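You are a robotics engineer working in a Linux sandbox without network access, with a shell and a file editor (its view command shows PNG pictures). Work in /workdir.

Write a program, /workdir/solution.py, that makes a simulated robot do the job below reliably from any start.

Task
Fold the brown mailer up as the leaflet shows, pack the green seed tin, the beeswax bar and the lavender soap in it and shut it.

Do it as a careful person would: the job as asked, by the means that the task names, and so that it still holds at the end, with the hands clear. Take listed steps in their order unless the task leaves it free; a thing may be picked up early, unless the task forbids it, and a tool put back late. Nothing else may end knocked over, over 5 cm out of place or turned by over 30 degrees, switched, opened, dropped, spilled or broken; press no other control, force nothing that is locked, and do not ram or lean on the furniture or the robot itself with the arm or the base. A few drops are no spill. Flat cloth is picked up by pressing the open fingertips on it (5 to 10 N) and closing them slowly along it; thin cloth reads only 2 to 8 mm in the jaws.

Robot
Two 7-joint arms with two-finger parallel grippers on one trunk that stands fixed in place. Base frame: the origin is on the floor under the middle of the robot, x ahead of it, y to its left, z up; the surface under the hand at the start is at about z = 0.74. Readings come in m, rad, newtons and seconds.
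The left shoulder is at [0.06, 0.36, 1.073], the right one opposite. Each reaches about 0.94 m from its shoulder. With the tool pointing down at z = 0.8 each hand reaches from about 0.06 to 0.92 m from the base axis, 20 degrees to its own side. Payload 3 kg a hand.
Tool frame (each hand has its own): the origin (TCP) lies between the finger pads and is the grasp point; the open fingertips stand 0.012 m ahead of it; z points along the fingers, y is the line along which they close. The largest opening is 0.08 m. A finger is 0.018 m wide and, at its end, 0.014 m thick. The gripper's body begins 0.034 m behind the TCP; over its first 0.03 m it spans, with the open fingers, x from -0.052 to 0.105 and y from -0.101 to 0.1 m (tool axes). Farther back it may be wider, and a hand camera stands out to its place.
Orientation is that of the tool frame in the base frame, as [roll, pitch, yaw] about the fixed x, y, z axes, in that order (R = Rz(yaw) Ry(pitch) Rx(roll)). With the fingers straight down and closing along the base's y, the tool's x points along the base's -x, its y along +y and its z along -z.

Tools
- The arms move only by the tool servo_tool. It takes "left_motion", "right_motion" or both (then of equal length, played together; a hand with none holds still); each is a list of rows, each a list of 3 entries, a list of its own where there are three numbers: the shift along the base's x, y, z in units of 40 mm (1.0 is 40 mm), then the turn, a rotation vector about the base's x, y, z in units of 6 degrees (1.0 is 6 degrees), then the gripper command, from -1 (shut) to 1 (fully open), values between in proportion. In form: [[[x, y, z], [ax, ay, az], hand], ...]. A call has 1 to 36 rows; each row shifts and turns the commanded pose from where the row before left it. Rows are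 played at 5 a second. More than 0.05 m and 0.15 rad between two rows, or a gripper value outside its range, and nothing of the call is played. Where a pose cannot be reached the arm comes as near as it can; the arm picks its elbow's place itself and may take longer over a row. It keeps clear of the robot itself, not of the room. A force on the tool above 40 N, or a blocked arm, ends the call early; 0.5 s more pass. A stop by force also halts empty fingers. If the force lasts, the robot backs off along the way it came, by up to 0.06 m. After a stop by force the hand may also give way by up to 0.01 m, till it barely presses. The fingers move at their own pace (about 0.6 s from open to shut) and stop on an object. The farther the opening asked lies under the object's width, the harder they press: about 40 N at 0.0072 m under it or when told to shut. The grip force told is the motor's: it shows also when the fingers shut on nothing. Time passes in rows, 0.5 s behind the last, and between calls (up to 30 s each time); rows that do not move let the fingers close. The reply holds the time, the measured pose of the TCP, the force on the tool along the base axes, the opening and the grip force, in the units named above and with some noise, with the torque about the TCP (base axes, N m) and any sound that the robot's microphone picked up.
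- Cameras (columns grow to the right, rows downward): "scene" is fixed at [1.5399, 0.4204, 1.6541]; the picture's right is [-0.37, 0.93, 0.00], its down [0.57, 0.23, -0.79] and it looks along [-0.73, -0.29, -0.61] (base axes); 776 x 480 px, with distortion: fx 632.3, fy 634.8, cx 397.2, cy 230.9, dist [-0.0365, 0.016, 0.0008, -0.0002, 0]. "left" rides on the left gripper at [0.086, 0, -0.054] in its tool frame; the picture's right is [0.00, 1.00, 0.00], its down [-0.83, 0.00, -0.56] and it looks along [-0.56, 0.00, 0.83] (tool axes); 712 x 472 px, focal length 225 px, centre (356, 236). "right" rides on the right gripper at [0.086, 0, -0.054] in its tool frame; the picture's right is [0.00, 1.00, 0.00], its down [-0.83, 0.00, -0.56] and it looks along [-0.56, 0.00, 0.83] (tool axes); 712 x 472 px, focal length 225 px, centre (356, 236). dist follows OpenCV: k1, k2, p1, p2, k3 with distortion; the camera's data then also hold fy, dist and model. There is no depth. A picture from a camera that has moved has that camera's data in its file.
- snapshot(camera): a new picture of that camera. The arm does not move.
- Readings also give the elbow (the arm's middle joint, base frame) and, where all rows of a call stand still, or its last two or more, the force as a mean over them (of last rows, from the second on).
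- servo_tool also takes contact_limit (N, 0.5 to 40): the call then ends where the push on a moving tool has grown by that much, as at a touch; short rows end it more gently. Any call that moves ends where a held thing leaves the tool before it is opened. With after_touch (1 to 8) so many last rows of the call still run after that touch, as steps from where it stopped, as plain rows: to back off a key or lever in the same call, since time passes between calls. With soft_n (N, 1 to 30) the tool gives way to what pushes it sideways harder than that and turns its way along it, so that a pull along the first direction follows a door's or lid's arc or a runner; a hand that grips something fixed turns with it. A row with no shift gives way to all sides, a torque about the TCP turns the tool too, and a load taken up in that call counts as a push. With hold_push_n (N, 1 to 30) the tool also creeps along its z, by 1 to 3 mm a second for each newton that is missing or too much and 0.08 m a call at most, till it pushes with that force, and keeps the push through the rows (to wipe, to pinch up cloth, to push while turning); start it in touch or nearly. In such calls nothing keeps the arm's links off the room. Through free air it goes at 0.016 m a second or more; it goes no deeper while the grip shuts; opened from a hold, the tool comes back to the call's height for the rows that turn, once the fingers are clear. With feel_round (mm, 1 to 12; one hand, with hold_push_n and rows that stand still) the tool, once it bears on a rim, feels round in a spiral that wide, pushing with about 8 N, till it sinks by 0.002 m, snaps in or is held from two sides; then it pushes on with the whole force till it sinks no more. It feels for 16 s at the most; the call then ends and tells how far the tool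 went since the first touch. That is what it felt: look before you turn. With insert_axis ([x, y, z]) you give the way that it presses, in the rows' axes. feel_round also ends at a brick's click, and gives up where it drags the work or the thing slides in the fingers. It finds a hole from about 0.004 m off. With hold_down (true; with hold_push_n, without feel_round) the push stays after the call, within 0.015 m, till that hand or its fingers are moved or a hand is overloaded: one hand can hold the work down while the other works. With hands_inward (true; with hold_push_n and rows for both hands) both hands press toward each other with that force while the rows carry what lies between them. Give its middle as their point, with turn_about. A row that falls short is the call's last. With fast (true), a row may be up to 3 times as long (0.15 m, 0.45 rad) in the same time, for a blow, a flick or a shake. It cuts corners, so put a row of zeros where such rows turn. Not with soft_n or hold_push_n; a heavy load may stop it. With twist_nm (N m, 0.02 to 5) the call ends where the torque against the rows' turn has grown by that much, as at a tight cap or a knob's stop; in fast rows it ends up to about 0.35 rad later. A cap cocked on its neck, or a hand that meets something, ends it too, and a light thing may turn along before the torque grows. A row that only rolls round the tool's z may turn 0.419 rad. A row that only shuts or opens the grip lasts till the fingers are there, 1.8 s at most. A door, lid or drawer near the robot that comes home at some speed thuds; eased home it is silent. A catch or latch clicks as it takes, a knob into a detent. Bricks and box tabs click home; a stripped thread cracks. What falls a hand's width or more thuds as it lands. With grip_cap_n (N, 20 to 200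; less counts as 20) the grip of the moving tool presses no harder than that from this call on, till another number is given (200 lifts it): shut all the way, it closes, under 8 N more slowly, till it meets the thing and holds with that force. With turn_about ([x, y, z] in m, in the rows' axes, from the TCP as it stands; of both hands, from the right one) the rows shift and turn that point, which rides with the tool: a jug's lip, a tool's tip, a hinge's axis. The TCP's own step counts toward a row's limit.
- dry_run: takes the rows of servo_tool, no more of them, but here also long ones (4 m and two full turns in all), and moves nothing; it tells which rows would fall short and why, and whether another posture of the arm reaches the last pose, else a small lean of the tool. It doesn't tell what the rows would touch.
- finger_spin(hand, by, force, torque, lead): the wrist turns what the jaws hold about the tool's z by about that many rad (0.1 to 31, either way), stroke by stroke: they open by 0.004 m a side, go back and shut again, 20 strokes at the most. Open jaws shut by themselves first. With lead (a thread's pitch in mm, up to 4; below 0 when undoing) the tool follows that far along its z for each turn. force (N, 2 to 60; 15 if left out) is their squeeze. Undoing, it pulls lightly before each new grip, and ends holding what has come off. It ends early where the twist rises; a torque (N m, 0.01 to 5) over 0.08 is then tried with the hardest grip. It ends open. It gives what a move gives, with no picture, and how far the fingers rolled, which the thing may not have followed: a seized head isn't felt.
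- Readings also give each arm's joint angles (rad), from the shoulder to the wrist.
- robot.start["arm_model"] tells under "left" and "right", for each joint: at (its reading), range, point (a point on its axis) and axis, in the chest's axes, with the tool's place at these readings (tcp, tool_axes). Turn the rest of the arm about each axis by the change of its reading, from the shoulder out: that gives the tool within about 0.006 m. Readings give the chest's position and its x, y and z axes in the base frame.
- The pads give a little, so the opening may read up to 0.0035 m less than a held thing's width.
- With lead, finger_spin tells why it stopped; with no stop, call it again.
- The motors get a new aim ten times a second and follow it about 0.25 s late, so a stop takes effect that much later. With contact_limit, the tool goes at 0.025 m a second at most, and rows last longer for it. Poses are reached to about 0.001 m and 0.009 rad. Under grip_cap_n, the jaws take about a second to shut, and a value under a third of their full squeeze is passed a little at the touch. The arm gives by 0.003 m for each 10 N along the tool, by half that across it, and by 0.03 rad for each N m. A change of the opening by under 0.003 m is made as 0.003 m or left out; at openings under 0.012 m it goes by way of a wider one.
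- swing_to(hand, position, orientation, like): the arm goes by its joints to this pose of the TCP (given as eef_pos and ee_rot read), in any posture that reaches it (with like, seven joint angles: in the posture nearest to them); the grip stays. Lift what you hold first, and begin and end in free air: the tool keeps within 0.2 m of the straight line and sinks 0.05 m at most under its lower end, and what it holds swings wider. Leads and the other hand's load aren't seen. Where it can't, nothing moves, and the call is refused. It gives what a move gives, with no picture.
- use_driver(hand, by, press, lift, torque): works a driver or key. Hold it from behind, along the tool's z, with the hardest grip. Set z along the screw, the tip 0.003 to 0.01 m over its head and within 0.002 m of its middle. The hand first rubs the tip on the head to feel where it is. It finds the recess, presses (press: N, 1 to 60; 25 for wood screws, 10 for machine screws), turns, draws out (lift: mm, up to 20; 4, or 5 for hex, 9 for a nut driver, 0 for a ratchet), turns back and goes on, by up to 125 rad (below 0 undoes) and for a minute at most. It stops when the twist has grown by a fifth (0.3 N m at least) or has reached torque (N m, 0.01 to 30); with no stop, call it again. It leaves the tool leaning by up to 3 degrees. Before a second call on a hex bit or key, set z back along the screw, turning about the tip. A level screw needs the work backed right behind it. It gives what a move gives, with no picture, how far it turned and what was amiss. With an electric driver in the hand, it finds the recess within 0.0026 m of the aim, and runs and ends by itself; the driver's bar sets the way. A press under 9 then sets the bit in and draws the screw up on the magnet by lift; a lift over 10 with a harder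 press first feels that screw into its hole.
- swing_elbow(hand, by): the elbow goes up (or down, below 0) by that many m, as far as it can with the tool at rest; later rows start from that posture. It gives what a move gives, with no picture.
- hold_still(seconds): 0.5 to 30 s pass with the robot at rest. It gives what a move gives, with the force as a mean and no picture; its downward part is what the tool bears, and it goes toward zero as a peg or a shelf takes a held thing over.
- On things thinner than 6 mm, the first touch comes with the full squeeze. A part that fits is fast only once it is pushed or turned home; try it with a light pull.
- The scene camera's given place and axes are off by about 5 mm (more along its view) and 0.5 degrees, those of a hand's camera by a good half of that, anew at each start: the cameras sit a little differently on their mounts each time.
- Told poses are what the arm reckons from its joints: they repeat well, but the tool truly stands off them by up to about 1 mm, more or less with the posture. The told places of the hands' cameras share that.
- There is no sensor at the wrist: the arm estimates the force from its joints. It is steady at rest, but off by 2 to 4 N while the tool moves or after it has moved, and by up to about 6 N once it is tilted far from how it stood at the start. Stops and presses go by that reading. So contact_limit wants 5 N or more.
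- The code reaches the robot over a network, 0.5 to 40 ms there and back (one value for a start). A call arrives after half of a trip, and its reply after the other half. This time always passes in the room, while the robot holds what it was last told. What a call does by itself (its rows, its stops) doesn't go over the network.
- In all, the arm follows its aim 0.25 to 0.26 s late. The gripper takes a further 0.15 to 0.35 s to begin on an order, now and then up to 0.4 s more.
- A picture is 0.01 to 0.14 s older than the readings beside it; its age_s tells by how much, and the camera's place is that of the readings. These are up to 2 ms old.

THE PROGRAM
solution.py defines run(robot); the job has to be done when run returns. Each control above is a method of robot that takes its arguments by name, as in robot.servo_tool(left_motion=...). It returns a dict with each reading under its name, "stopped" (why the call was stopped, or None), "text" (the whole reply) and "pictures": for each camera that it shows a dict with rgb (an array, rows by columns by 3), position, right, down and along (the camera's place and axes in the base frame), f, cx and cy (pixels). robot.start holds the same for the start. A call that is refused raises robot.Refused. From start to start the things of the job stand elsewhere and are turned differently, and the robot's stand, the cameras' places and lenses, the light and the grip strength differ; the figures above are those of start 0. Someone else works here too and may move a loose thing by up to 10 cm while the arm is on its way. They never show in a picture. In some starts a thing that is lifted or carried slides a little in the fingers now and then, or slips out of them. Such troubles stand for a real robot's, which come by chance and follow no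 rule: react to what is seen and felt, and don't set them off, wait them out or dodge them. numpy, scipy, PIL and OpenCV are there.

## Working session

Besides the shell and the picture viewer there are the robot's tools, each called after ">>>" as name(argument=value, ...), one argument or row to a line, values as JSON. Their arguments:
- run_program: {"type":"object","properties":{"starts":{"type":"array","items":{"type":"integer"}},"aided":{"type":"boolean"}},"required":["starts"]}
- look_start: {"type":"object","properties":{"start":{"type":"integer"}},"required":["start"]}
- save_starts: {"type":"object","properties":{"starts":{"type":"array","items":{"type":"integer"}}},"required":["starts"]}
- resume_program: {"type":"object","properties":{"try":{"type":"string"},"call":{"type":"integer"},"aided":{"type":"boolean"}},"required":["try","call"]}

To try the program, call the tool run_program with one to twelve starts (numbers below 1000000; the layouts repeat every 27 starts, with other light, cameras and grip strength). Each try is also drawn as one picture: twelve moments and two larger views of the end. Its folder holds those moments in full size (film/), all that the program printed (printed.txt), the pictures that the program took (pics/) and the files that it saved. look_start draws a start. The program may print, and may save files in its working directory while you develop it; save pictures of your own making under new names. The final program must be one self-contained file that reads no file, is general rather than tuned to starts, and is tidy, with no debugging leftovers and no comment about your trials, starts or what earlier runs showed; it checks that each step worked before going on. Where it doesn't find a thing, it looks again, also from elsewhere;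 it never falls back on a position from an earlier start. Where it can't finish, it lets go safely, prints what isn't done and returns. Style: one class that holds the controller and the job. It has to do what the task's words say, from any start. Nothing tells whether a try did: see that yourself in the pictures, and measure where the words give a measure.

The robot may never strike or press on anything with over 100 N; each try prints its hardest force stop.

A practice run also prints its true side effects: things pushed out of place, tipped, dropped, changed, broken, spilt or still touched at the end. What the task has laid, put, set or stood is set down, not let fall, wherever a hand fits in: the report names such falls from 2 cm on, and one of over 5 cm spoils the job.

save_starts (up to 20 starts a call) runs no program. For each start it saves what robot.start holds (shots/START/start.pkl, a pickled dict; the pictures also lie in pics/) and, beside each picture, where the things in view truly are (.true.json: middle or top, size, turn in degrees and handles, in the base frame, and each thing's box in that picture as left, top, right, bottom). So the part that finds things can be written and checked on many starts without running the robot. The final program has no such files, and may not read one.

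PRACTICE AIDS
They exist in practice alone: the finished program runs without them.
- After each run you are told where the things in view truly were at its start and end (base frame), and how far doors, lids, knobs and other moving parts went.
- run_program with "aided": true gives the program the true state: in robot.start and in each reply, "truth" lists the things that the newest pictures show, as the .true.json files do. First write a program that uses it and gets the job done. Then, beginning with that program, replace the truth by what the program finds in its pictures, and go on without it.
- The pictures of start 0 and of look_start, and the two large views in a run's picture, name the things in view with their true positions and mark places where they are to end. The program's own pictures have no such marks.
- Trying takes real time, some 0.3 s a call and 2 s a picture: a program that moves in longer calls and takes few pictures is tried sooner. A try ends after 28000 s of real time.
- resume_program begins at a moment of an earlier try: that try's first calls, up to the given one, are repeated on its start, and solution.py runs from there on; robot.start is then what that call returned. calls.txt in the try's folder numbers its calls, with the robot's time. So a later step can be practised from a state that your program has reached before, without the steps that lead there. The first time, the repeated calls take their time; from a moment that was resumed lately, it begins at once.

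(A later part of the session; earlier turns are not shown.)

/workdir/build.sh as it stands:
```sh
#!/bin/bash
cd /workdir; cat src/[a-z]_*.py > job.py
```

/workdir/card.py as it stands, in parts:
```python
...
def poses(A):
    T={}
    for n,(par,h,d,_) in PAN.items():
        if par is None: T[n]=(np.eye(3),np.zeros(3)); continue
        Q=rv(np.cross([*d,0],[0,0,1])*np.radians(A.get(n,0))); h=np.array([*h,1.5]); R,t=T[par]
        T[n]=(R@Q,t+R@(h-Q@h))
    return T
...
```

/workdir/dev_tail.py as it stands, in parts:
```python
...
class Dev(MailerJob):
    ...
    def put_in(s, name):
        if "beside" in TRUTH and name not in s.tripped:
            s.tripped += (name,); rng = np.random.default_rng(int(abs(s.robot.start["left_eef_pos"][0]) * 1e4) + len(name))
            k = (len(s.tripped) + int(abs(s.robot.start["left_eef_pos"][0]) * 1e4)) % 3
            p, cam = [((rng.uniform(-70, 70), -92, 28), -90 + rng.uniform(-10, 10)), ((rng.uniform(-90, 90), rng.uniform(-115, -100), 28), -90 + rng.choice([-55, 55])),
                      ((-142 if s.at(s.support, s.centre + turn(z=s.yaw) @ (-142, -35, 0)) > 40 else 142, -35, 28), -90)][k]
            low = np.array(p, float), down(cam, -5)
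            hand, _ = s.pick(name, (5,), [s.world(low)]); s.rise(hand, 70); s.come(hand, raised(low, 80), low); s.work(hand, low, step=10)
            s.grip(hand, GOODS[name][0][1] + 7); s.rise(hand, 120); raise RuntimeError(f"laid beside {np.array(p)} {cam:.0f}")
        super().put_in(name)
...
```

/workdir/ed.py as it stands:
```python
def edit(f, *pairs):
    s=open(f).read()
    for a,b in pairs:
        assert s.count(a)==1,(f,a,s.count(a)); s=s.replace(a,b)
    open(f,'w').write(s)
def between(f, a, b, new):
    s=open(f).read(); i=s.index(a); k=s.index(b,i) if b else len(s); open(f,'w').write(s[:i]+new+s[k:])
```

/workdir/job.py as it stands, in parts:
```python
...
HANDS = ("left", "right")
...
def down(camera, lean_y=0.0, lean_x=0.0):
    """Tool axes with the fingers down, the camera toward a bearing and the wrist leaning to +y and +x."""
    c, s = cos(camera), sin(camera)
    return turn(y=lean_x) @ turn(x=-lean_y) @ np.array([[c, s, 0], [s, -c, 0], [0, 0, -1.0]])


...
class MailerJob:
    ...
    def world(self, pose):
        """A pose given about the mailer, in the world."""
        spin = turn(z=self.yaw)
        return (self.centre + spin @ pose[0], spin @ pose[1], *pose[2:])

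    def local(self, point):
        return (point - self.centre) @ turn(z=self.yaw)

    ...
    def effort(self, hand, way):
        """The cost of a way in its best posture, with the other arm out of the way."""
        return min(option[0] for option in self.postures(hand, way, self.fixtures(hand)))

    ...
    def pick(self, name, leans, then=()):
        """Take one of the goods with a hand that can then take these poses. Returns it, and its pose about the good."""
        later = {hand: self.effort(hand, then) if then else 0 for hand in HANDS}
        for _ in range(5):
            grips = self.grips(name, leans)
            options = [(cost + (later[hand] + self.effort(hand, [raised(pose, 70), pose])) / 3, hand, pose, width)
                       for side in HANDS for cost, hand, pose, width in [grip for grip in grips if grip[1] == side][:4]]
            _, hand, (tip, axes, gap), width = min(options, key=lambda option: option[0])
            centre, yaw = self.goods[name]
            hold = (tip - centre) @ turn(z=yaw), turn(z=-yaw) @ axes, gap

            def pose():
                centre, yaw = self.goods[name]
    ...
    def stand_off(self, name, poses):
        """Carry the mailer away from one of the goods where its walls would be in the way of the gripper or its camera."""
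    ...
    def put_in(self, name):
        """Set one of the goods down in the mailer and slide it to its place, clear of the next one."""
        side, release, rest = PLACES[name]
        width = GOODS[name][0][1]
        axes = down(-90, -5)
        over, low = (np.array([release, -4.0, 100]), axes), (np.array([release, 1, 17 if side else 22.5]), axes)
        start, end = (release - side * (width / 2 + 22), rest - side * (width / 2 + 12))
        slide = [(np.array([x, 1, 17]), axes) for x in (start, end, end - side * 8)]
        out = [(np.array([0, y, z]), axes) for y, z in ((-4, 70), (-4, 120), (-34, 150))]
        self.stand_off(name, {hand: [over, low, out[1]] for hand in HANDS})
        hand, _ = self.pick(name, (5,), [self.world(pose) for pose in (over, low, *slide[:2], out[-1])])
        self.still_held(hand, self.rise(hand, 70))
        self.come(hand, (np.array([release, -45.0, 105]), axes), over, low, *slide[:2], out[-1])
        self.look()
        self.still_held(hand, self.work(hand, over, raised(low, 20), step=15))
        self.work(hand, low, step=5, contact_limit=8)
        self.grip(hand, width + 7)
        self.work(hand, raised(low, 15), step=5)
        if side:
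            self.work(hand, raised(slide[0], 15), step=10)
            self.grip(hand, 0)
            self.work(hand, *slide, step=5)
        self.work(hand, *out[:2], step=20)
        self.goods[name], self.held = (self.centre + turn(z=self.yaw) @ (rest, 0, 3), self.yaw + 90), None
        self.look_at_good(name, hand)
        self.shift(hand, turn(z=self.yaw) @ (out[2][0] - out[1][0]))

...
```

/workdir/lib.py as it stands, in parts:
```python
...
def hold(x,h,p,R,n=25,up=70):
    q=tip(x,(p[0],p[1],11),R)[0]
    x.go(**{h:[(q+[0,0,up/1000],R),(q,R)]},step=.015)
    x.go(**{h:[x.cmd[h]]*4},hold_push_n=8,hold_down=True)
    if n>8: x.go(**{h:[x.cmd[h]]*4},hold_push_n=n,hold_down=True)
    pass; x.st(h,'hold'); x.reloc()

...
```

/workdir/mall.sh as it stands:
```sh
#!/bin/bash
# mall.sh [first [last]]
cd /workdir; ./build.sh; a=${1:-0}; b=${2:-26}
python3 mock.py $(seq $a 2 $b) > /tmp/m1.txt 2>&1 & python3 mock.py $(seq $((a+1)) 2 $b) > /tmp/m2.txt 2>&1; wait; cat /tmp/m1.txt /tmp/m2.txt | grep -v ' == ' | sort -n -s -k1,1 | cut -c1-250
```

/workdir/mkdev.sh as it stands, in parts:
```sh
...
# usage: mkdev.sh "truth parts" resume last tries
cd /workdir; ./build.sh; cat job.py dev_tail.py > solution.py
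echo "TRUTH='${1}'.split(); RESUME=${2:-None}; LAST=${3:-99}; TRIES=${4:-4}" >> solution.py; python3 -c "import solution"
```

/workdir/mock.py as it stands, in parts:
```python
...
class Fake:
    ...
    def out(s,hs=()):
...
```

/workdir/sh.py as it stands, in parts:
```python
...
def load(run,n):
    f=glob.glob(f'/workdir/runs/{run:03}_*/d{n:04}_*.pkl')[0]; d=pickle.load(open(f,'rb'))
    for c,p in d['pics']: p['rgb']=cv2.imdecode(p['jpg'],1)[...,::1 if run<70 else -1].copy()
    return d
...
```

```bash
cd /workdir && grep -E "TROUBLE|STAND_OFF" runs/100_start201/log.txt | cut -c1-300; grep -n -B10 -A2 "a pose is out of reach" runs/100_start201/log.txt | head -14 | cut -c1-330; grep -n -B22 -A12 "TROUBLE.*46 N" runs/100_start201/log.txt | cut -c1-260
```

```text
TROUBLE ValueError('a pose is out of reach') move:413<go:436<let_go:480<carry:1364<settle:1323<fold_ears:1608
TROUBLE RuntimeError('laid beside [-142  -35   28] -90') put_in:2037<pack:1167
STAND_OFF green seed tin awkward 49->2 from [658.3 161.  -87.7] by [  0.7 -59.6  -0.1]
TROUBLE RuntimeError('laid beside [-35. -92.  28.] -85') put_in:2037<pack:1167
STAND_OFF beeswax bar awkward 26->2 from [659.3 101.  -87.8] by [ 85.5 -96.4  -0.1]
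TROUBLE RuntimeError('stopped in row 4 (right hand): the force on the tool passed its limit at 46 N (the readings are from after the stop); the commanded pose is now the measured one') move:425<go:436<pick:1068<put_in:2036<pack:1167
TROUBLE RuntimeError('the jaws missed the card') take_hold:1303<carry:1352<stand_off:1181<stand_off:2040<put_in:1193<put_in:2038<pack:1167
TROUBLE ValueError('a pose is out of reach') move:413<go:436<work:440<take_hold:1299<carry:1352<stand_off:1181<stand_off:2040<put_in:1193<put_in:2038<pack:1167
TROUBLE RuntimeError('no free way for the left hand') travel:542<travel:2043<travel:546<travel:2043<come:550<take_hold:1296<carry:1352<stand_off:1181<stand_off:2040<put_in:1193<put_in:2038<pack:1167
TROUBLE RuntimeError('no free way for the left hand') travel:542<travel:2043<travel:546<travel:2043<come:550<take_hold:1296<carry:1352<stand_off:1181<stand_off:2040<put_in:1193<put_in:2038<pack:1167
TROUBLE RuntimeError('no free way for the left hand') travel:542<travel:2043<travel:546<travel:2043<come:550<take_hold:1296<carry:1352<stand_off:1181<stand_off:2040<put_in:1193<put_in:2038<pack:1167
TROUBLE RuntimeError('no free way for the left hand') travel:542<travel:2043<travel:546<travel:2043<come:550<take_hold:1296<carry:1352<stand_off:1181<stand_off:2040<put_in:1193<put_in:2038<pack:1167
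TROUBLE RuntimeError('no free way for the left hand') travel:542<travel:2043<travel:546<travel:2043<come:550<take_hold:1296<carry:1352<stand_off:1181<stand_off:2040<put_in:1193<put_in:2038<pack:1167
170-  195 336s travel:529<travel:2043<take_hold:1296 r [ -6.6 -76.4 103.1] e F[ 0.9 -0.4  1.4] g0.0  
171-  196 338s travel:536<travel:2043<take_hold:1296 r [ -6.7 -76.3 103. ] e[ 0.1  0.4 -0.2] F[ 1.  -0.4  1.5] g36.0  
172-  199 LOOK look:936<take_hold:1297<carry:1352 1s [142, 146, -4] moved [-0.5 -0.7  0.2]  ERR [ 0.1 -1.3  0.1] 
173-  200 340s take_hold:1298<carry:1352<settle:1323 r [ -6.7 -54.   68.8] e[ 0.1 -0.2  0.5] F[ 1.1 -1.2  0.7] g36.0  
174-  201 342s take_hold:1299<carry:1352<settle:1323 r [  3.8 -52.5  34.8] e[-0.2  0.3 -0.2] F[ 1.8 -1.1  1.5] g36.0  
175-  202 343s grip:453<grip:2025<take_hold:1301 r [  3.9 -52.5  34.9] e[-0.1  0.2 -0.1] F[ 1.9 -1.   1.6] g2.6  
176-  203 350s carry:1357<settle:1323<fold_ears:1608 r [-17.3 185.3  41.6] e[-0.2  0.1 -0.4] F[ 1.8 -0.3  0. ] g2.6 fw=85 bw=82 x=655 y=168 yaw=-90 tilt=4 
177-  204 351s carry:1363<settle:1323<fold_ears:1608 r [  3.9 -52.3  35.1] e[-0.2  0.3  0.1] F[0.2 1.3 2.5] g2.6 fw=88 tilt=0 
178-  205 352s grip:453<grip:2025<let_go:479 r [  3.8 -52.4  34.7] e[-0.3  0.2 -0.3] F[0.  1.  0.6] g29.6  
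179-  206 354s let_go:480<carry:1364<settle:1323 r [ -6.8 -55.1  71.7] e[  4.6  -1.2 -10.8] F[ 0.6  0.6 -0.2] g29.6  right hand out of reach, approached as far as the arm can: row 6 (row 6: the arm is stretched; short by 0.012 m and 0.0 rad) 
180:TROUBLE ValueError('a pose is out of reach') move:413<go:436<let_go:480<carry:1364<settle:1323<fold_ears:1608
181--- folding the right ears in: fw=88 bw=82 lid=-23 rfe=-13 rbe=-15 lfe=-13 lbe=-15 x=656 y=168 yaw=-90 tinX=644 tinY=582 barX=755 barY=548 soapX=801 soapY=-137 est [655.7 168.1 -89.7  88.2  86.  -23.9   0.2 -12.6 -16.3  -0.2   0.6  -0.1  -1.6 -12.3 -15.5  -1.4   0.6   0.1   1. ]
182-  207 355s recover:1873<recover:2048<tried:1893 l [-230.4 -134.4  314.9] e[0. 0. 0.] F[ 0.9 -0.9 -1.7] g0.0 | r [ -6.8 -55.   72.1] e[0.  0.1 0.4] F[ 0.5  0.7 -0.4] g29.6  
--
560-  617 1068s pick:1072<put_in:1194<put_in:2038 l [-136.3 -175.1   18.2] e[-0.9 -0.6 -0.5] F[ 0.2  0.5 -1.7] g33.3  
561-  618 1070s rise:450<put_in:1195<put_in:2038 l [-136.4 -175.    87.7] e[-0.9 -0.6 -1. ] F[ 0.7  0.3 -1.5] g33.3  
562-  619 1071s travel:529<travel:2043<put_in:1196 l [-33.  -45.  104.8] e F[-1.8 -0.  -0.1] g33.3 barX=698 barY=36 
563-  622 LOOK look:936<put_in:1197<put_in:2038 1s [215, 215, -16] moved [-0.3  0.6  0.1]  ERR [0.9 0.2 0.1] 
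564-  623 1075s put_in:1198<put_in:2038<pack:1167 l [-32.8   1.4  38. ] e[0.2 0.4 1. ] F[-0.7 -0.4  0.7] g33.3 barX=744 barY=38 
565-  624 1076s put_in:1199<put_in:2038<pack:1167 l [-32.8   1.3  17. ] e[0.2 0.3 0. ] F[0.2 0.6 0.4] g33.3  
566-  625 1077s grip:453<grip:2025<put_in:1200 l [-32.8   1.4  17.1] e[0.2 0.4 0.1] F[0.1 0.7 0.6] g41.5  
567-  626 1078s put_in:1201<put_in:2038<pack:1167 l [-33.1   1.3  32.6] e[-0.1  0.3  0.6] F[ 0.6  0.3 -2.5] g41.5  
568-  627 1080s put_in:1203<put_in:2038<pack:1167 l [ 6.2  1.  32. ] e[0.2 0.  0. ] F[-1.6 -0.1 -0.3] g41.5  
569-  628 1081s grip:453<grip:2025<put_in:1204 l [ 6.2  0.9 31.9] e[ 0.2 -0.1 -0.1] F[-1.9 -1.   0.6] g0.0  
570-  629 1083s put_in:1205<put_in:2038<pack:1167 l [-13.7   1.1  17. ] e[-0.2  0.1  0. ] F[-0.9  0.4 -0.4] g0.0 barY=56 
571-  630 1085s put_in:1206<put_in:2038<pack:1167 l [  0.1  -4.2 120. ] e[ 0.1 -0.2  0. ] F[ 0.   0.9 -0.3] g0.0  
572-  631 GOOD beeswax bar [744.4  57.    3. ] 1 moved 2.7 ERR [1.4 1.  0. ] -1 t0
573-  632 1086s put_in:1209<put_in:2038<pack:1167 l [ -0.1 -33.6 150.9] e[-0.1  0.4  0.9] F[-0.2  1.  -1.3] g0.0  
574--- packing the beeswax bar: fw=90 bw=90 lid=-23 tf=52 rfe=89 rbe=89 row=90 rwt=88 riw=91 rlw=94 lfe=90 lbe=90 low=90 lwt=90 liw=90 llw=95 x=744 y=5 yaw=-88 tinX=746 tinY=-42 barX=743 barY=56 soapX=801 soapY=-137 est [744.5   5.2 -87.8  90.3  89.7 -22.5  51
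575-== ok packing the beeswax bar tries 2 real 104s
576-== step 15 packing the lavender soap at call 632
577-  633 1090s travel:529<travel:2043<park:564 l [-352.8 -211.6  315.2] e F[ 1.5  1.1 -0.4] g0.0  
578-  634 1093s travel:529<travel:2043<pick:1065 r [144.8  52.5  80.5] e F[1.5 1.4 5.9] g0.0 lid=32 rlw=118 x=755 tilt=37 tinX=778 tinY=-39 barX=773 
579-  635 1094s travel:536<travel:2043<pick:1065 r [145.7  49.8  75.6] e[-0.3 -0.9 -1.1] F[0.5 1.8 4.8] g61.8 lid=41 tf=49 x=758 tilt=42 tinX=781 barX=776 
580-  636 GOOD lavender soap [ 800.4 -137.7    0. ] 3 moved 1.4 ERR [-0.6 -0.7  0. ] -1 t0
581-  637 1096s pick:1068<put_in:2036<pack:1167 r [143.2  60.   63.8] e[-1.8  9.2 33. ] F[1.4 0.7 4.2] g61.5 lid=45 rlw=111 x=764 y=9 tilt=51 tinX=784 tinY=-36 barX=782 barY=61 STOP stopped in row 4 (right hand): the force on the tool passed its limit at 46 N 
582:TROUBLE RuntimeError('stopped in row 4 (right hand): the force on the tool passed its limit at 46 N (the readings are from after the stop); the commanded pose is now the measured one') move:425<go:436<pick:1068<put_in:2036<pack:1167
583--- packing the lavender soap: fw=90 bw=88 lid=45 tf=49 rfe=91 rbe=89 row=90 rwt=88 riw=91 rlw=111 lfe=90 lbe=90 low=90 lwt=90 liw=90 llw=95 x=764 y=9 yaw=-89 tilt=51 tinX=784 tinY=-36 barX=782 barY=61 soapX=801 soapY=-137 est [744.5   5.2 -87.8  90.3  89.7
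584-  638 1097s recover:1873<recover:2048<tried:1893 l [-353.  -211.1  314.8] e[ 0.7 -0.  -0.1] F[ 0.1  0.6 -1.1] g0.0 | r [142.8  61.1  65.1] e[-0.4  1.1  1.3] F[0.8 0.8 3.6] g61.8 lid=42 
585-  639 1099s wait:456<recover:1874<recover:2048 l [-353.  -211.1  314.8] e[ 0.7 -0.  -0.1] F[-0.1  0.5 -1.3] g0.0 | r [142.8  61.1  65.1] e[-0.4  1.1  1.3] F[0.8 0.8 3.6] g61.8  
586-  640 1100s grip:453<grip:2025<let_go:479 r [143.2  60.6  64.7] e[0.  0.6 0.9] F[-0.5  0.7  3. ] g77.7 lid=40 rlw=106 x=761 y=16 yaw=-92 tilt=54 tinX=779 tinY=-32 barY=66 
587-  641 1102s let_go:480<recover:1881<recover:2048 r [152.6  50.4 141.9] e[ 2.6 -0.4 -1.1] F[-0.4  1.1 -0.5] g77.7 lid=21 tf=48 rlw=94 x=737 tilt=0 tinX=755 barX=755 
588-  642 1106s grip:453<grip:2025<let_go:481 r [153.   50.6 141.9] e[ 3.  -0.2 -1.1] F[-0.6  1.  -0.1] g0.0  
589-  643 1109s rise:450<recover:1885<recover:2048 r [152.8  50.4 271.3] e[ 2.8 -0.4 -1.7] F[-0.8  0.9  0. ] g0.0  
590-  644 1111s travel:529<travel:2043<park:564 r [ 191.  -232.7  315.3] e F[-0.4  1.3 -0.2] g0.0  
591-  645 1113s travel:529<travel:2043<park:564 l [-208.4 -216.7  315.1] e F[ 1.5 -0.4 -0.7] g0.0  
592-  648 LOOK review:947<recover:1886<recover:2048 1s [103, 103, -35] moved [-6.6 10.5 -3.4]  ERR [ 1.1 -0.3 -0. ] bw=-6 lid=-36 tf=14
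593-  649 1117s travel:529<travel:2043<park:564 r [ 370.5 -210.7  315. ] e F[-0.3  0.5  1.7] g0.0  
594-  650 1122s travel:529<travel:2043<take_hold:1296 l [ -6.2 -72.5 104.7] e F[ 0.1 -0.9  2.8] g0.0 lid=33 tf=58 x=745 tinX=761 barX=761 
```

```bash
cd /workdir && cat > /tmp/e3.py <<'E'
from ed import edit
edit('src/e_goods.py',
('''        """Take one of the goods with a hand that can then take these poses. Returns it, and its pose about the good."""
        later = {hand: self.effort(hand, then) if then else 0 for hand in HANDS}
        for _ in range(5):
''','''        """Take one of the goods with a hand that can then take these poses about the mailer. Returns the hand and its hold."""
        later = dict.fromkeys(HANDS, 0)
        for _ in range(5):
            if then:
                self.stand_off(name, dict.fromkeys(HANDS, then))
                later = {hand: self.effort(hand, [self.world(pose) for pose in then]) for hand in HANDS}
'''),
('''        self.stand_off(name, {hand: [over, low, out[1]] for hand in HANDS})
        hand, _ = self.pick(name, (5,), [self.world(pose) for pose in (over, low, *slide[:2], out[-1])])
''','''        hand, _ = self.pick(name, (5,), [over, low, *slide[:2], *out[1:]])
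'''))
edit('dev_tail.py',("s.pick(name, (5,), [s.world(low)])","s.pick(name, (5,), [(np.array([0, -4, 120.]), down(-90, -5)), low])"))
E
PYTHONPATH=.:$PYTHONPATH python3 /tmp/e3.py && ./build.sh && awk 'length>132' job.py | wc -l; cat > /tmp/n5.py <<'E'
import os; os.environ['OMP_NUM_THREADS']='1'
import pickle,glob
from job import *
class J(MailerJob):
    def __init__(s): pass
ds=[]
for f in sorted(glob.glob('runs/0[89]*_start*/step13.pkl')):
    keep,T,n=pickle.load(open(f,'rb')); j=J(); vars(j).update(keep)
    d=[np.linalg.norm((np.abs(j.local(c)[:2]-(0,20))-(96,75)).clip(0)) for c,_ in j.goods.values()]
    ds.append((round(min(d)),f.split('/')[1]))
print(len(ds),sorted(ds)[:15])
E
PYTHONPATH=.:$PYTHONPATH python3 /tmp/n5.py; timeout 500 ./mall.sh 2>&1 | tail -14
```

```text
0
28 [(182, '098_start139'), (187, '097_start139'), (198, '093_start208'), (203, '093_start202'), (204, '099_start208'), (212, '093_start207'), (214, '093_start201'), (215, '097_start133'), (225, '093_start210'), (230, '098_start140'), (231, '099_start140'), (231, '099_start205'), (232, '093_start205'), (234, '097_start140'), (237, '093_start204')]
 0 standing both walls up [564. -12.   0.] c22 1s limb=13[Lbulge-Rbulge fold_walls:1573]
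 1 standing both walls up [558. -28.   0.] c22 1s limb=12[Lbulge-Rbulge fold_walls:1573]
 3 standing both walls up [553. -21.  -0.] c22 1s limb=13[Lbulge-Rbulge fold_walls:1573]
 4 standing both walls up [660.  19.  -0.] c31 1s room=3[fold_walls:1579]
 6 locking the right wall [613.  95. -90.] c43 1s limb=16[Lbulge-Rbulge roll_side:1677]
14 standing both walls up [559. -29.   0.] c22 1s limb=12[Lbulge-Rbulge fold_walls:1573]
17 standing both walls up [561.  -6.   0.] c22 1s limb=14[Lbulge-Rbulge fold_walls:1573]
20 locking the right wall [613.  97. -90.] c43 1s limb=17[Lbulge-Rbulge roll_side:1677]
22 standing both walls up [572. -25.   0.] c22 1s limb=13[Lbulge-Rbulge fold_walls:1573]
23 shutting the lid       [560. -29.  -0.] c42 2s limb=14[Lbulge-Rbulge shut:1793]
24 standing both walls up [553.   1.   0.] c22 1s limb=15[Lbulge-Rbulge fold_walls:1573]
```

```bash
cd /workdir && ./build.sh && cp job.py solution.py && cp solution.py bak/solution_101.py && rm -rf bak/src_101 && cp -r src bak/src_101 && python3 -c "import solution" && python3 -m pyflakes solution.py 2>&1 | head; grep -nE "open\(|pickle|truth|import " solution.py; wc -l solution.py
```

```text
python3.13: No module named pyflakes
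8:import contextlib
9:import itertools
10:import re
11:from functools import partial
13:import cv2
14:import numpy as np
15:from scipy.linalg import block_diag
16:from scipy.optimize import least_squares
17:from scipy.spatial.transform import Rotation
1920 solution.py
```

>>> run_program(
  starts=[120,121,122,123,124,125,126,127,128,129,130,142],
  aided=false,
)

```text
start 120: the program ran to its end; ended at 1071 s after 614 calls; force stops 0; side effects: none; picture: runs/101_start120/film.png
truly, at the start (base frame, m): brown mailer middle [0.65, 0.282, 0.741], turned -72.0 degrees; green seed tin middle [0.644, 0.582, 0.748], turned 119.0 degrees; brown mailer inside top [0.654, 0.283, 0.743], turned -72.0 degrees; beeswax bar middle [0.755, 0.548, 0.748], turned 91.0 degrees; lavender soap middle [0.618, -0.024, 0.749], turned 4.0 degrees; brown mailer right front ear middle [0.61, 0.15, 0.741], turned to -0.0 degrees (shut 90.0, open 0.0); brown mailer left front ear middle [0.54, 0.364, 0.741], turned to -0.0 degrees (shut 90.0, open 0.0); brown mailer right inner wall middle [0.708, 0.105, 0.741], turned to -0.0 degrees (shut 90.0, open 0.0); brown mailer left inner wall middle [0.592, 0.459, 0.741], turned to -0.0 degrees (shut 90.0, open 0.0); brown mailer right wall top middle [0.698, 0.135, 0.741], turned to -0.0 degrees (shut 90.0, open 0.0); brown mailer left wall top middle [0.602, 0.429, 0.741], turned to -0.0 degrees (shut 90.0, open 0.0); brown mailer right outer wall middle [0.688, 0.165, 0.741], turned to -0.0 degrees (shut 90.0, open 0.0); brown mailer left outer wall middle [0.612, 0.398, 0.741], turned to -0.0 degrees (shut 90.0, open 0.0); brown mailer front wall middle [0.574, 0.257, 0.741], turned to 0.0 degrees (shut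 90.0, open 0.0); brown mailer right back ear middle [0.76, 0.199, 0.741], turned to 0.0 degrees (shut 90.0, open 0.0); brown mailer left back ear middle [0.69, 0.413, 0.741], turned to 0.0 degrees (shut 90.0, open 0.0)
truly, at the end (base frame, m): brown mailer left wall top middle [0.566, 0.009, 0.8], turned to 89.3 degrees (shut 90.0, open 0.0); brown mailer left lid wing middle [0.576, 0.01, 0.777], turned to 94.3 degrees (shut 90.0, open 0.0); brown mailer back wall middle [0.656, 0.061, 0.771], turned to 90.5 degrees (shut 90.0, open 0.0); brown mailer left outer wall middle [0.563, 0.009, 0.771], turned to 89.5 degrees (shut 90.0, open 0.0); brown mailer lid middle [0.657, 0.01, 0.798], turned to 91.5 degrees (shut 90.0, open 0.0); brown mailer front wall middle [0.657, -0.042, 0.77], turned to 89.2 degrees (shut 90.0, open 0.0); brown mailer right wall top middle [0.747, 0.01, 0.8], turned to 88.5 degrees (shut 90.0, open 0.0); brown mailer right inner wall middle [0.743, 0.01, 0.772], turned to 90.8 degrees (shut 90.0, open 0.0); brown mailer right outer wall middle [0.75, 0.01, 0.771], turned to 89.5 degrees (shut 90.0, open 0.0)
truly, parts that move: brown mailer right front ear turns from 90 (shut) to 0 (open) degrees: -0 at the start, -20.5 to 164.6 on the way, 89.5 at the end; brown mailer left front ear turns from 90 (shut) to 0 (open) degrees: -0 at the start, -20.5 to 162.8 on the way, 89.4 at the end; brown mailer right inner wall turns from 90 (shut) to 0 (open) degrees: -0 at the start, -0 to 107.5 on the way, 90.8 at the end; brown mailer left inner wall turns from 90 (shut) to 0 (open) degrees: -0 at the start, -0.6 to 106.8 on the way, 90 at the end; brown mailer right wall top turns from 90 (shut) to 0 (open) degrees: -0 at the start, -0 to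 98.9 on the way, 88.5 at the end; brown mailer left wall top turns from 90 (shut) to 0 (open) degrees: -0 at the start, -0.9 to 96.5 on the way, 89.3 at the end; brown mailer right outer wall turns from 90 (shut) to 0 (open) degrees: -0 at the start, -0 to 90.6 on the way, 89.5 at the end; brown mailer left outer wall turns from 90 (shut) to 0 (open) degrees: -0 at the start, -0 to 90.7 on the way, 89.5 at the end
The mailer is folded, packed and shut.

start 121: the program ran to its end; ended at 1195 s after 718 calls; force stops 1, the hardest at 45 N; side effects: none; picture: runs/101_start121/film.png
truly, at the start (base frame, m): brown mailer middle [0.588, 0.027, 0.741], turned -146.0 degrees; green seed tin middle [0.818, 0.054, 0.748], turned -135.0 degrees; brown mailer inside top [0.59, 0.023, 0.743], turned -146.0 degrees; beeswax bar middle [0.87, -0.088, 0.748], turned -5.0 degrees; lavender soap middle [0.343, 0.036, 0.749], turned -20.0 degrees; brown mailer right lid wing middle [0.591, -0.164, 0.741], turned to 0.0 degrees (shut 90.0, open 0.0); mailer leaflet middle [0.641, -0.344, 0.873], turned -175.0 degrees; brown mailer right back ear middle [0.539, -0.102, 0.741], turned to 0.0 degrees (shut 90.0, open 0.0); brown mailer right outer wall middle [0.486, -0.042, 0.741], turned to -0.0 degrees (shut 90.0, open 0.0); brown mailer right wall top middle [0.459, -0.059, 0.741], turned to -0.0 degrees (shut 90.0, open 0.0); brown mailer lid middle [0.677, -0.106, 0.741], turned to -0.0 degrees (shut 90.0, open 0.0); brown mailer right inner wall middle [0.433, -0.077, 0.741], turned to -0.0 degrees (shut 90.0, open 0.0); brown mailer back wall middle [0.633, -0.04, 0.741], turned to -0.0 degrees (shut 90.0, open 0.0); brown mailer tuck flap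 middle [0.719, -0.169, 0.741], turned to -0.0 degrees (shut 90.0, open 0.0); brown mailer front wall middle [0.544, 0.093, 0.741], turned to 0.0 degrees (shut 90.0, open 0.0); brown mailer left front ear middle [0.638, 0.155, 0.741], turned to -0.0 degrees (shut 90.0, open 0.0)
truly, at the end (base frame, m): brown mailer middle [0.562, 0.087, 0.741], turned 0.0 degrees; brown mailer left wall top middle [0.472, 0.088, 0.799], turned to 90.7 degrees (shut 90.0, open 0.0); brown mailer back wall middle [0.563, 0.138, 0.771], turned to 90.6 degrees (shut 90.0, open 0.0); brown mailer front wall middle [0.562, 0.035, 0.77], turned to 89.2 degrees (shut 90.0, open 0.0); brown mailer lid middle [0.562, 0.088, 0.798], turned to 91.5 degrees (shut 90.0, open 0.0); brown mailer tuck flap middle [0.562, 0.038, 0.77], turned to 88.0 degrees (shut 90.0, open 0.0); brown mailer left lid wing middle [0.482, 0.089, 0.777], turned to 93.1 degrees (shut 90.0, open 0.0); mailer leaflet middle [0.641, -0.344, 0.873], turned -175.0 degrees; brown mailer left outer wall middle [0.469, 0.088, 0.771], turned to 89.5 degrees (shut 90.0, open 0.0); brown mailer right wall top middle [0.653, 0.086, 0.8], turned to 88.6 degrees (shut 90.0, open 0.0); brown mailer right inner wall middle [0.649, 0.086, 0.771], turned to 90.6 degrees (shut 90.0, open 0.0); brown mailer right outer wall middle [0.656, 0.086, 0.771], turned to 89.5 degrees (shut 90.0, open 0.0)
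truly, parts that move: brown mailer right lid wing turns from 90 (shut) to 0 (open) degrees: 0 at the start, -0.8 to 155.5 on the way, 92.6 at the end; brown mailer right back ear turns from 90 (shut) to 0 (open) degrees: 0 at the start, -45.2 to 160.2 on the way, 89.4 at the end; brown mailer right outer wall turns from 90 (shut) to 0 (open) degrees: -0 at the start, -0 to 90.6 on the way, 89.5 at the end; brown mailer right wall top turns from 90 (shut) to 0 (open) degrees: -0 at the start, -0 to 99 on the way, 88.6 at the end; brown mailer lid turns from 90 (shut) to 0 (open) degrees: -0 at the start, -47.7 to 91.5 on the way, 91.5 at the end; brown mailer right inner wall turns from 90 (shut) to 0 (open) degrees: -0 at the start, -0 to 109.3 on the way, 90.6 at the end; brown mailer back wall turns from 90 (shut) to 0 (open) degrees: -0 at the start, -0 to 152.5 on the way, 90.6 at the end; brown mailer tuck flap turns from 90 (shut) to 0 (open) degrees: -0 at the start, -2.4 to 116.8 on the way, 88 at the end
locking the right wall: stopped in row 5 (right hand): the force on the tool passed its limit at 45 N (the readings are from after the stop); the commanded pose is now the measured one
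The mailer is folded, packed and shut.

start 122: the program ran to its end; ended at 1176 s after 707 calls; force stops 0; side effects: none; picture: runs/101_start122/film.png
truly, at the start (base frame, m): brown mailer middle [0.621, -0.043, 0.742], turned 172.0 degrees; green seed tin middle [0.871, 0.072, 0.748], turned 52.0 degrees; brown mailer inside top [0.621, -0.047, 0.743], turned 172.0 degrees; beeswax bar middle [0.893, -0.077, 0.748], turned 81.0 degrees; lavender soap middle [0.347, -0.061, 0.749], turned -107.0 degrees; mailer leaflet middle [0.632, -0.403, 0.873], turned 174.0 degrees; brown mailer tuck flap middle [0.587, -0.275, 0.742], turned to -0.0 degrees (shut 90.0, open 0.0); brown mailer lid middle [0.598, -0.201, 0.742], turned to 0.0 degrees (shut 90.0, open 0.0); brown mailer right lid wing middle [0.496, -0.186, 0.742], turned to 0.0 degrees (shut 90.0, open 0.0); brown mailer left lid wing middle [0.7, -0.216, 0.742], turned to 0.0 degrees (shut 90.0, open 0.0); brown mailer back wall middle [0.61, -0.123, 0.741], turned to 0.0 degrees (shut 90.0, open 0.0); brown mailer right back ear middle [0.499, -0.105, 0.741], turned to 0.0 degrees (shut 90.0, open 0.0); brown mailer left back ear middle [0.721, -0.137, 0.741], turned to 0.0 degrees (shut 90.0, open 0.0); brown mailer right front ear middle [0.522, 0.052, 0.742], turned to -0.0 degrees (shut 90.0, open 0.0); brown mailer front wall middle [0.633, 0.037, 0.742], turned to 0.0 degrees (shut 90.0, open 0.0); brown mailer right outer wall middle [0.5, -0.025, 0.742], turned to -0.0 degrees (shut 90.0, open 0.0)
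truly, at the end (base frame, m): brown mailer middle [0.56, 0.034, 0.741], turned 1.0 degrees; brown mailer left wall top middle [0.469, 0.033, 0.8], turned to 89.7 degrees (shut 90.0, open 0.0); brown mailer back wall middle [0.559, 0.085, 0.771], turned to 90.4 degrees (shut 90.0, open 0.0); brown mailer lid middle [0.56, 0.035, 0.798], turned to 91.1 degrees (shut 90.0, open 0.0); brown mailer front wall middle [0.56, -0.018, 0.77], turned to 89.3 degrees (shut 90.0, open 0.0); brown mailer tuck flap middle [0.56, -0.015, 0.771], turned to 88.4 degrees (shut 90.0, open 0.0); mailer leaflet middle [0.632, -0.403, 0.873], turned 174.0 degrees; brown mailer left inner wall middle [0.473, 0.033, 0.771], turned to 89.6 degrees (shut 90.0, open 0.0); brown mailer left outer wall middle [0.466, 0.033, 0.771], turned to 89.5 degrees (shut 90.0, open 0.0); brown mailer right wall top middle [0.65, 0.035, 0.8], turned to 88.6 degrees (shut 90.0, open 0.0); brown mailer right lid wing middle [0.641, 0.036, 0.777], turned to 91.7 degrees (shut 90.0, open 0.0); brown mailer right inner wall middle [0.646, 0.034, 0.771], turned to 90.7 degrees (shut 90.0, open 0.0); brown mailer right outer wall middle [0.653, 0.035, 0.771], turned to 89.5 degrees (shut 90.0, open 0.0)
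truly, parts that move: brown mailer tuck flap turns from 90 (shut) to 0 (open) degrees: -0 at the start, -1.8 to 116.2 on the way, 88.4 at the end; brown mailer lid turns from 90 (shut) to 0 (open) degrees: 0 at the start, -47.1 to 91.1 on the way, 91.1 at the end; brown mailer right lid wing turns from 90 (shut) to 0 (open) degrees: 0 at the start, -1.3 to 155.2 on the way, 91.7 at the end; brown mailer left lid wing turns from 90 (shut) to 0 (open) degrees: 0 at the start, -0.1 to 153.1 on the way, 91.3 at the end; brown mailer back wall turns from 90 (shut) to 0 (open) degrees: 0 at the start, 0 to 151.1 on the way, 90.4 at the end; brown mailer right back ear turns from 90 (shut) to 0 (open) degrees: 0 at the start, -40.5 to 161.4 on the way, 89.5 at the end; brown mailer left back ear turns from 90 (shut) to 0 (open) degrees: 0 at the start, -40.5 to 161.1 on the way, 89.4 at the end; brown mailer right front ear turns from 90 (shut) to 0 (open) degrees: -0 at the start, -20.2 to 165.2 on the way, 89.5 at the end
making room: the beeswax bar slipped out of the jaws
The mailer is folded, packed and shut.

start 123: the program ran to its end; ended at 1109 s after 647 calls; force stops 0; side effects: none; picture: runs/101_start123/film.png
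truly, at the start (base frame, m): brown mailer middle [0.627, 0.125, 0.741], turned 64.0 degrees; green seed tin middle [0.925, 0.202, 0.748], turned 8.0 degrees; brown mailer inside top [0.623, 0.127, 0.743], turned 64.0 degrees; beeswax bar middle [0.826, 0.262, 0.748], turned -11.0 degrees; lavender soap middle [0.313, 0.193, 0.749], turned -170.0 degrees; mailer leaflet middle [0.7, -0.194, 0.873], turned -171.0 degrees; brown mailer left front ear middle [0.65, -0.01, 0.741], turned to -0.0 degrees (shut 90.0, open 0.0); brown mailer left inner wall middle [0.546, -0.043, 0.741], turned to -0.0 degrees (shut 90.0, open 0.0); brown mailer left wall top middle [0.56, -0.014, 0.741], turned to -0.0 degrees (shut 90.0, open 0.0); brown mailer right lid wing middle [0.527, 0.287, 0.741], turned to 0.0 degrees (shut 90.0, open 0.0); brown mailer left outer wall middle [0.574, 0.015, 0.741], turned to -0.0 degrees (shut 90.0, open 0.0); brown mailer tuck flap middle [0.415, 0.226, 0.741], turned to -0.0 degrees (shut 90.0, open 0.0); brown mailer lid middle [0.483, 0.194, 0.741], turned to -0.0 degrees (shut 90.0, open 0.0); brown mailer right back ear middle [0.604, 0.261, 0.741], turned to 0.0 degrees (shut 90.0, open 0.0); brown mailer front wall middle [0.699, 0.091, 0.741], turned to 0.0 degrees (shut 90.0, open 0.0); brown mailer back wall middle [0.554, 0.16, 0.741], turned to -0.0 degrees (shut 90.0, open 0.0)
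truly, at the end (base frame, m): brown mailer middle [0.546, 0.122, 0.741], turned 1.0 degrees; brown mailer left wall top middle [0.456, 0.12, 0.8], turned to 90.0 degrees (shut 90.0, open 0.0); brown mailer back wall middle [0.545, 0.173, 0.771], turned to 90.9 degrees (shut 90.0, open 0.0); brown mailer front wall middle [0.547, 0.07, 0.77], turned to 89.4 degrees (shut 90.0, open 0.0); mailer leaflet middle [0.7, -0.194, 0.873], turned -171.0 degrees; brown mailer lid middle [0.546, 0.122, 0.797], turned to 91.5 degrees (shut 90.0, open 0.0); brown mailer left inner wall middle [0.459, 0.12, 0.771], turned to 89.3 degrees (shut 90.0, open 0.0); brown mailer left outer wall middle [0.452, 0.12, 0.771], turned to 89.5 degrees (shut 90.0, open 0.0); brown mailer right wall top middle [0.636, 0.123, 0.8], turned to 90.5 degrees (shut 90.0, open 0.0); brown mailer right lid wing middle [0.627, 0.125, 0.776], turned to 92.9 degrees (shut 90.0, open 0.0); brown mailer right inner wall middle [0.632, 0.123, 0.771], turned to 88.8 degrees (shut 90.0, open 0.0); brown mailer right outer wall middle [0.639, 0.123, 0.771], turned to 89.5 degrees (shut 90.0, open 0.0)
truly, parts that move: brown mailer left front ear turns from 90 (shut) to 0 (open) degrees: -0 at the start, -18.5 to 161.4 on the way, 89.4 at the end; brown mailer left inner wall turns from 90 (shut) to 0 (open) degrees: -0 at the start, -0 to 107.7 on the way, 89.3 at the end; brown mailer left wall top turns from 90 (shut) to 0 (open) degrees: -0 at the start, -0 to 95.9 on the way, 90 at the end; brown mailer right lid wing turns from 90 (shut) to 0 (open) degrees: 0 at the start, -1.5 to 156.6 on the way, 92.9 at the end; brown mailer left outer wall turns from 90 (shut) to 0 (open) degrees: -0 at the start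, -0 to 91 on the way, 89.5 at the end; brown mailer tuck flap turns from 90 (shut) to 0 (open) degrees: -0 at the start, -1.2 to 116.7 on the way, 88 at the end; brown mailer lid turns from 90 (shut) to 0 (open) degrees: -0 at the start, -46.5 to 91.5 on the way, 91.5 at the end; brown mailer right back ear turns from 90 (shut) to 0 (open) degrees: 0 at the start, -45.3 to 165.1 on the way, 89.5 at the end
The mailer is folded, packed and shut.

start 124: the program ran to its end; ended at 1213 s after 722 calls; force stops 3, the hardest at 40 N; side effects: none; picture: runs/101_start124/film.png
truly, at the start (base frame, m): brown mailer middle [0.59, 0.124, 0.741], turned 162.0 degrees; green seed tin middle [0.851, 0.144, 0.748], turned 99.0 degrees; brown mailer inside top [0.589, 0.12, 0.743], turned 162.0 degrees; beeswax bar middle [0.93, 0.239, 0.748], turned -90.0 degrees; lavender soap middle [0.371, -0.048, 0.749], turned -180.0 degrees; mailer leaflet middle [0.551, -0.257, 0.873], turned -176.0 degrees; brown mailer left lid wing middle [0.64, -0.06, 0.741], turned to 0.0 degrees (shut 90.0, open 0.0); brown mailer left back ear middle [0.674, 0.014, 0.741], turned to 0.0 degrees (shut 90.0, open 0.0); brown mailer right front ear middle [0.507, 0.233, 0.741], turned to -0.0 degrees (shut 90.0, open 0.0); brown mailer lid middle [0.542, -0.028, 0.741], turned to -0.0 degrees (shut 90.0, open 0.0); brown mailer tuck flap middle [0.519, -0.1, 0.741], turned to -0.0 degrees (shut 90.0, open 0.0); brown mailer right wall top middle [0.443, 0.171, 0.741], turned to -0.0 degrees (shut 90.0, open 0.0); brown mailer right outer wall middle [0.474, 0.161, 0.741], turned to -0.0 degrees (shut 90.0, open 0.0); brown mailer right inner wall middle [0.413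, 0.18, 0.741], turned to -0.0 degrees (shut 90.0, open 0.0); brown mailer left wall top middle [0.738, 0.077, 0.741], turned to -0.0 degrees (shut 90.0, open 0.0); brown mailer left inner wall middle [0.768, 0.067, 0.741], turned to -0.0 degrees (shut 90.0, open 0.0)
truly, at the end (base frame, m): brown mailer middle [0.549, 0.124, 0.741], turned -1.0 degrees; mailer leaflet middle [0.551, -0.257, 0.873], turned -176.0 degrees; brown mailer left wall top middle [0.458, 0.125, 0.8], turned to 89.5 degrees (shut 90.0, open 0.0); brown mailer back wall middle [0.549, 0.176, 0.771], turned to 90.9 degrees (shut 90.0, open 0.0); brown mailer front wall middle [0.548, 0.073, 0.77], turned to 89.3 degrees (shut 90.0, open 0.0); brown mailer lid middle [0.549, 0.125, 0.797], turned to 91.5 degrees (shut 90.0, open 0.0); brown mailer tuck flap middle [0.548, 0.076, 0.77], turned to 88.1 degrees (shut 90.0, open 0.0); brown mailer left inner wall middle [0.462, 0.125, 0.771], turned to 89.8 degrees (shut 90.0, open 0.0); brown mailer left outer wall middle [0.455, 0.125, 0.771], turned to 89.5 degrees (shut 90.0, open 0.0); brown mailer right wall top middle [0.639, 0.124, 0.8], turned to 89.1 degrees (shut 90.0, open 0.0); brown mailer right inner wall middle [0.635, 0.124, 0.771], turned to 90.1 degrees (shut 90.0, open 0.0); brown mailer right outer wall middle [0.642, 0.124, 0.771], turned to 89.5 degrees (shut 90.0, open 0.0)
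truly, parts that move: brown mailer left lid wing turns from 90 (shut) to 0 (open) degrees: 0 at the start, -0.2 to 161.8 on the way, 94.6 at the end; brown mailer left back ear turns from 90 (shut) to 0 (open) degrees: 0 at the start, -44.5 to 164.5 on the way, 89.5 at the end; brown mailer right front ear turns from 90 (shut) to 0 (open) degrees: -0 at the start, -19.3 to 162.1 on the way, 89.5 at the end; brown mailer lid turns from 90 (shut) to 0 (open) degrees: -0 at the start, -46.1 to 91.5 on the way, 91.5 at the end; brown mailer tuck flap turns from 90 (shut) to 0 (open) degrees: -0 at the start, -1.2 to 116.5 on the way, 88.1 at the end; brown mailer right wall top turns from 90 (shut) to 0 (open) degrees: -0 at the start, -0.4 to 98.9 on the way, 89.1 at the end; brown mailer right outer wall turns from 90 (shut) to 0 (open) degrees: -0 at the start, -0 to 90.6 on the way, 89.5 at the end; brown mailer right inner wall turns from 90 (shut) to 0 (open) degrees: -0 at the start, -0.5 to 109.4 on the way, 90.1 at the end
locking the left wall: stopped in row 5 (left hand): the force on the tool passed its limit at 40 N (the readings are from after the stop); the commanded pose is now the measured one
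The mailer is folded, packed and shut.

start 125: the program ran to its end; ended at 1014 s after 597 calls; force stops 1, the hardest at 40 N; side effects: none; picture: runs/101_start125/film.png
truly, at the start (base frame, m): brown mailer middle [0.487, -0.079, 0.741], turned 6.0 degrees; green seed tin middle [0.725, 0.111, 0.748], turned 64.0 degrees; brown mailer inside top [0.486, -0.075, 0.743], turned 6.0 degrees; beeswax bar middle [0.821, -0.06, 0.748], turned -86.0 degrees; lavender soap middle [0.266, 0.106, 0.749], turned -95.0 degrees; mailer leaflet middle [0.614, -0.328, 0.873], turned -169.0 degrees; brown mailer tuck flap middle [0.464, 0.154, 0.741], turned to -0.0 degrees (shut 90.0, open 0.0); brown mailer right lid wing middle [0.574, 0.09, 0.741], turned to 0.0 degrees (shut 90.0, open 0.0); brown mailer front wall middle [0.494, -0.159, 0.741], turned to 0.0 degrees (shut 90.0, open 0.0); brown mailer lid middle [0.471, 0.08, 0.741], turned to -0.0 degrees (shut 90.0, open 0.0); brown mailer left front ear middle [0.382, -0.169, 0.741], turned to -0.0 degrees (shut 90.0, open 0.0); brown mailer right front ear middle [0.606, -0.147, 0.741], turned to -0.0 degrees (shut 90.0, open 0.0); brown mailer left outer wall middle [0.365, -0.091, 0.741], turned to -0.0 degrees (shut 90.0, open 0.0); brown mailer right back ear middle [0.591, 0.011, 0.741], turned to 0.0 degrees (shut 90.0, open 0.0); brown mailer left wall top middle [0.332, -0.094, 0.741], turned to -0.0 degrees (shut 90.0, open 0.0); brown mailer right outer wall middle [0.608, -0.067, 0.741], turned to -0.0 degrees (shut 90.0, open 0.0)
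truly, at the end (base frame, m): brown mailer middle [0.561, 0.089, 0.741], turned 1.0 degrees; brown mailer left wall top middle [0.471, 0.087, 0.8], turned to 89.5 degrees (shut 90.0, open 0.0); mailer leaflet middle [0.614, -0.328, 0.873], turned -169.0 degrees; brown mailer back wall middle [0.561, 0.14, 0.771], turned to 90.6 degrees (shut 90.0, open 0.0); brown mailer lid middle [0.561, 0.09, 0.798], turned to 91.5 degrees (shut 90.0, open 0.0); brown mailer front wall middle [0.562, 0.037, 0.77], turned to 89.4 degrees (shut 90.0, open 0.0); brown mailer tuck flap middle [0.562, 0.04, 0.77], turned to 88.0 degrees (shut 90.0, open 0.0); brown mailer left lid wing middle [0.481, 0.089, 0.777], turned to 94.1 degrees (shut 90.0, open 0.0); brown mailer left outer wall middle [0.468, 0.087, 0.771], turned to 89.5 degrees (shut 90.0, open 0.0); brown mailer right wall top middle [0.651, 0.09, 0.8], turned to 88.9 degrees (shut 90.0, open 0.0); brown mailer right inner wall middle [0.648, 0.09, 0.771], turned to 90.4 degrees (shut 90.0, open 0.0); brown mailer right outer wall middle [0.655, 0.09, 0.771], turned to 89.5 degrees (shut 90.0, open 0.0)
truly, parts that move: brown mailer tuck flap turns from 90 (shut) to 0 (open) degrees: -0 at the start, -0.9 to 117.1 on the way, 88 at the end; brown mailer right lid wing turns from 90 (shut) to 0 (open) degrees: 0 at the start, -0.9 to 157.6 on the way, 93.1 at the end; brown mailer front wall turns from 90 (shut) to 0 (open) degrees: 0 at the start, 0 to 146.8 on the way, 89.4 at the end; brown mailer lid turns from 90 (shut) to 0 (open) degrees: -0 at the start, -51.2 to 91.5 on the way, 91.5 at the end; brown mailer left front ear turns from 90 (shut) to 0 (open) degrees: -0 at the start, -24.3 to 164.9 on the way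, 89.4 at the end; brown mailer right front ear turns from 90 (shut) to 0 (open) degrees: -0 at the start, -24.3 to 166.6 on the way, 89.5 at the end; brown mailer left outer wall turns from 90 (shut) to 0 (open) degrees: -0 at the start, -0 to 90.7 on the way, 89.5 at the end; brown mailer right back ear turns from 90 (shut) to 0 (open) degrees: 0 at the start, -49.2 to 165.3 on the way, 89.5 at the end
The mailer is folded, packed and shut.

start 126: the program ran to its end; ended at 1121 s after 663 calls; force stops 0; side effects: none; picture: runs/101_start126/film.png
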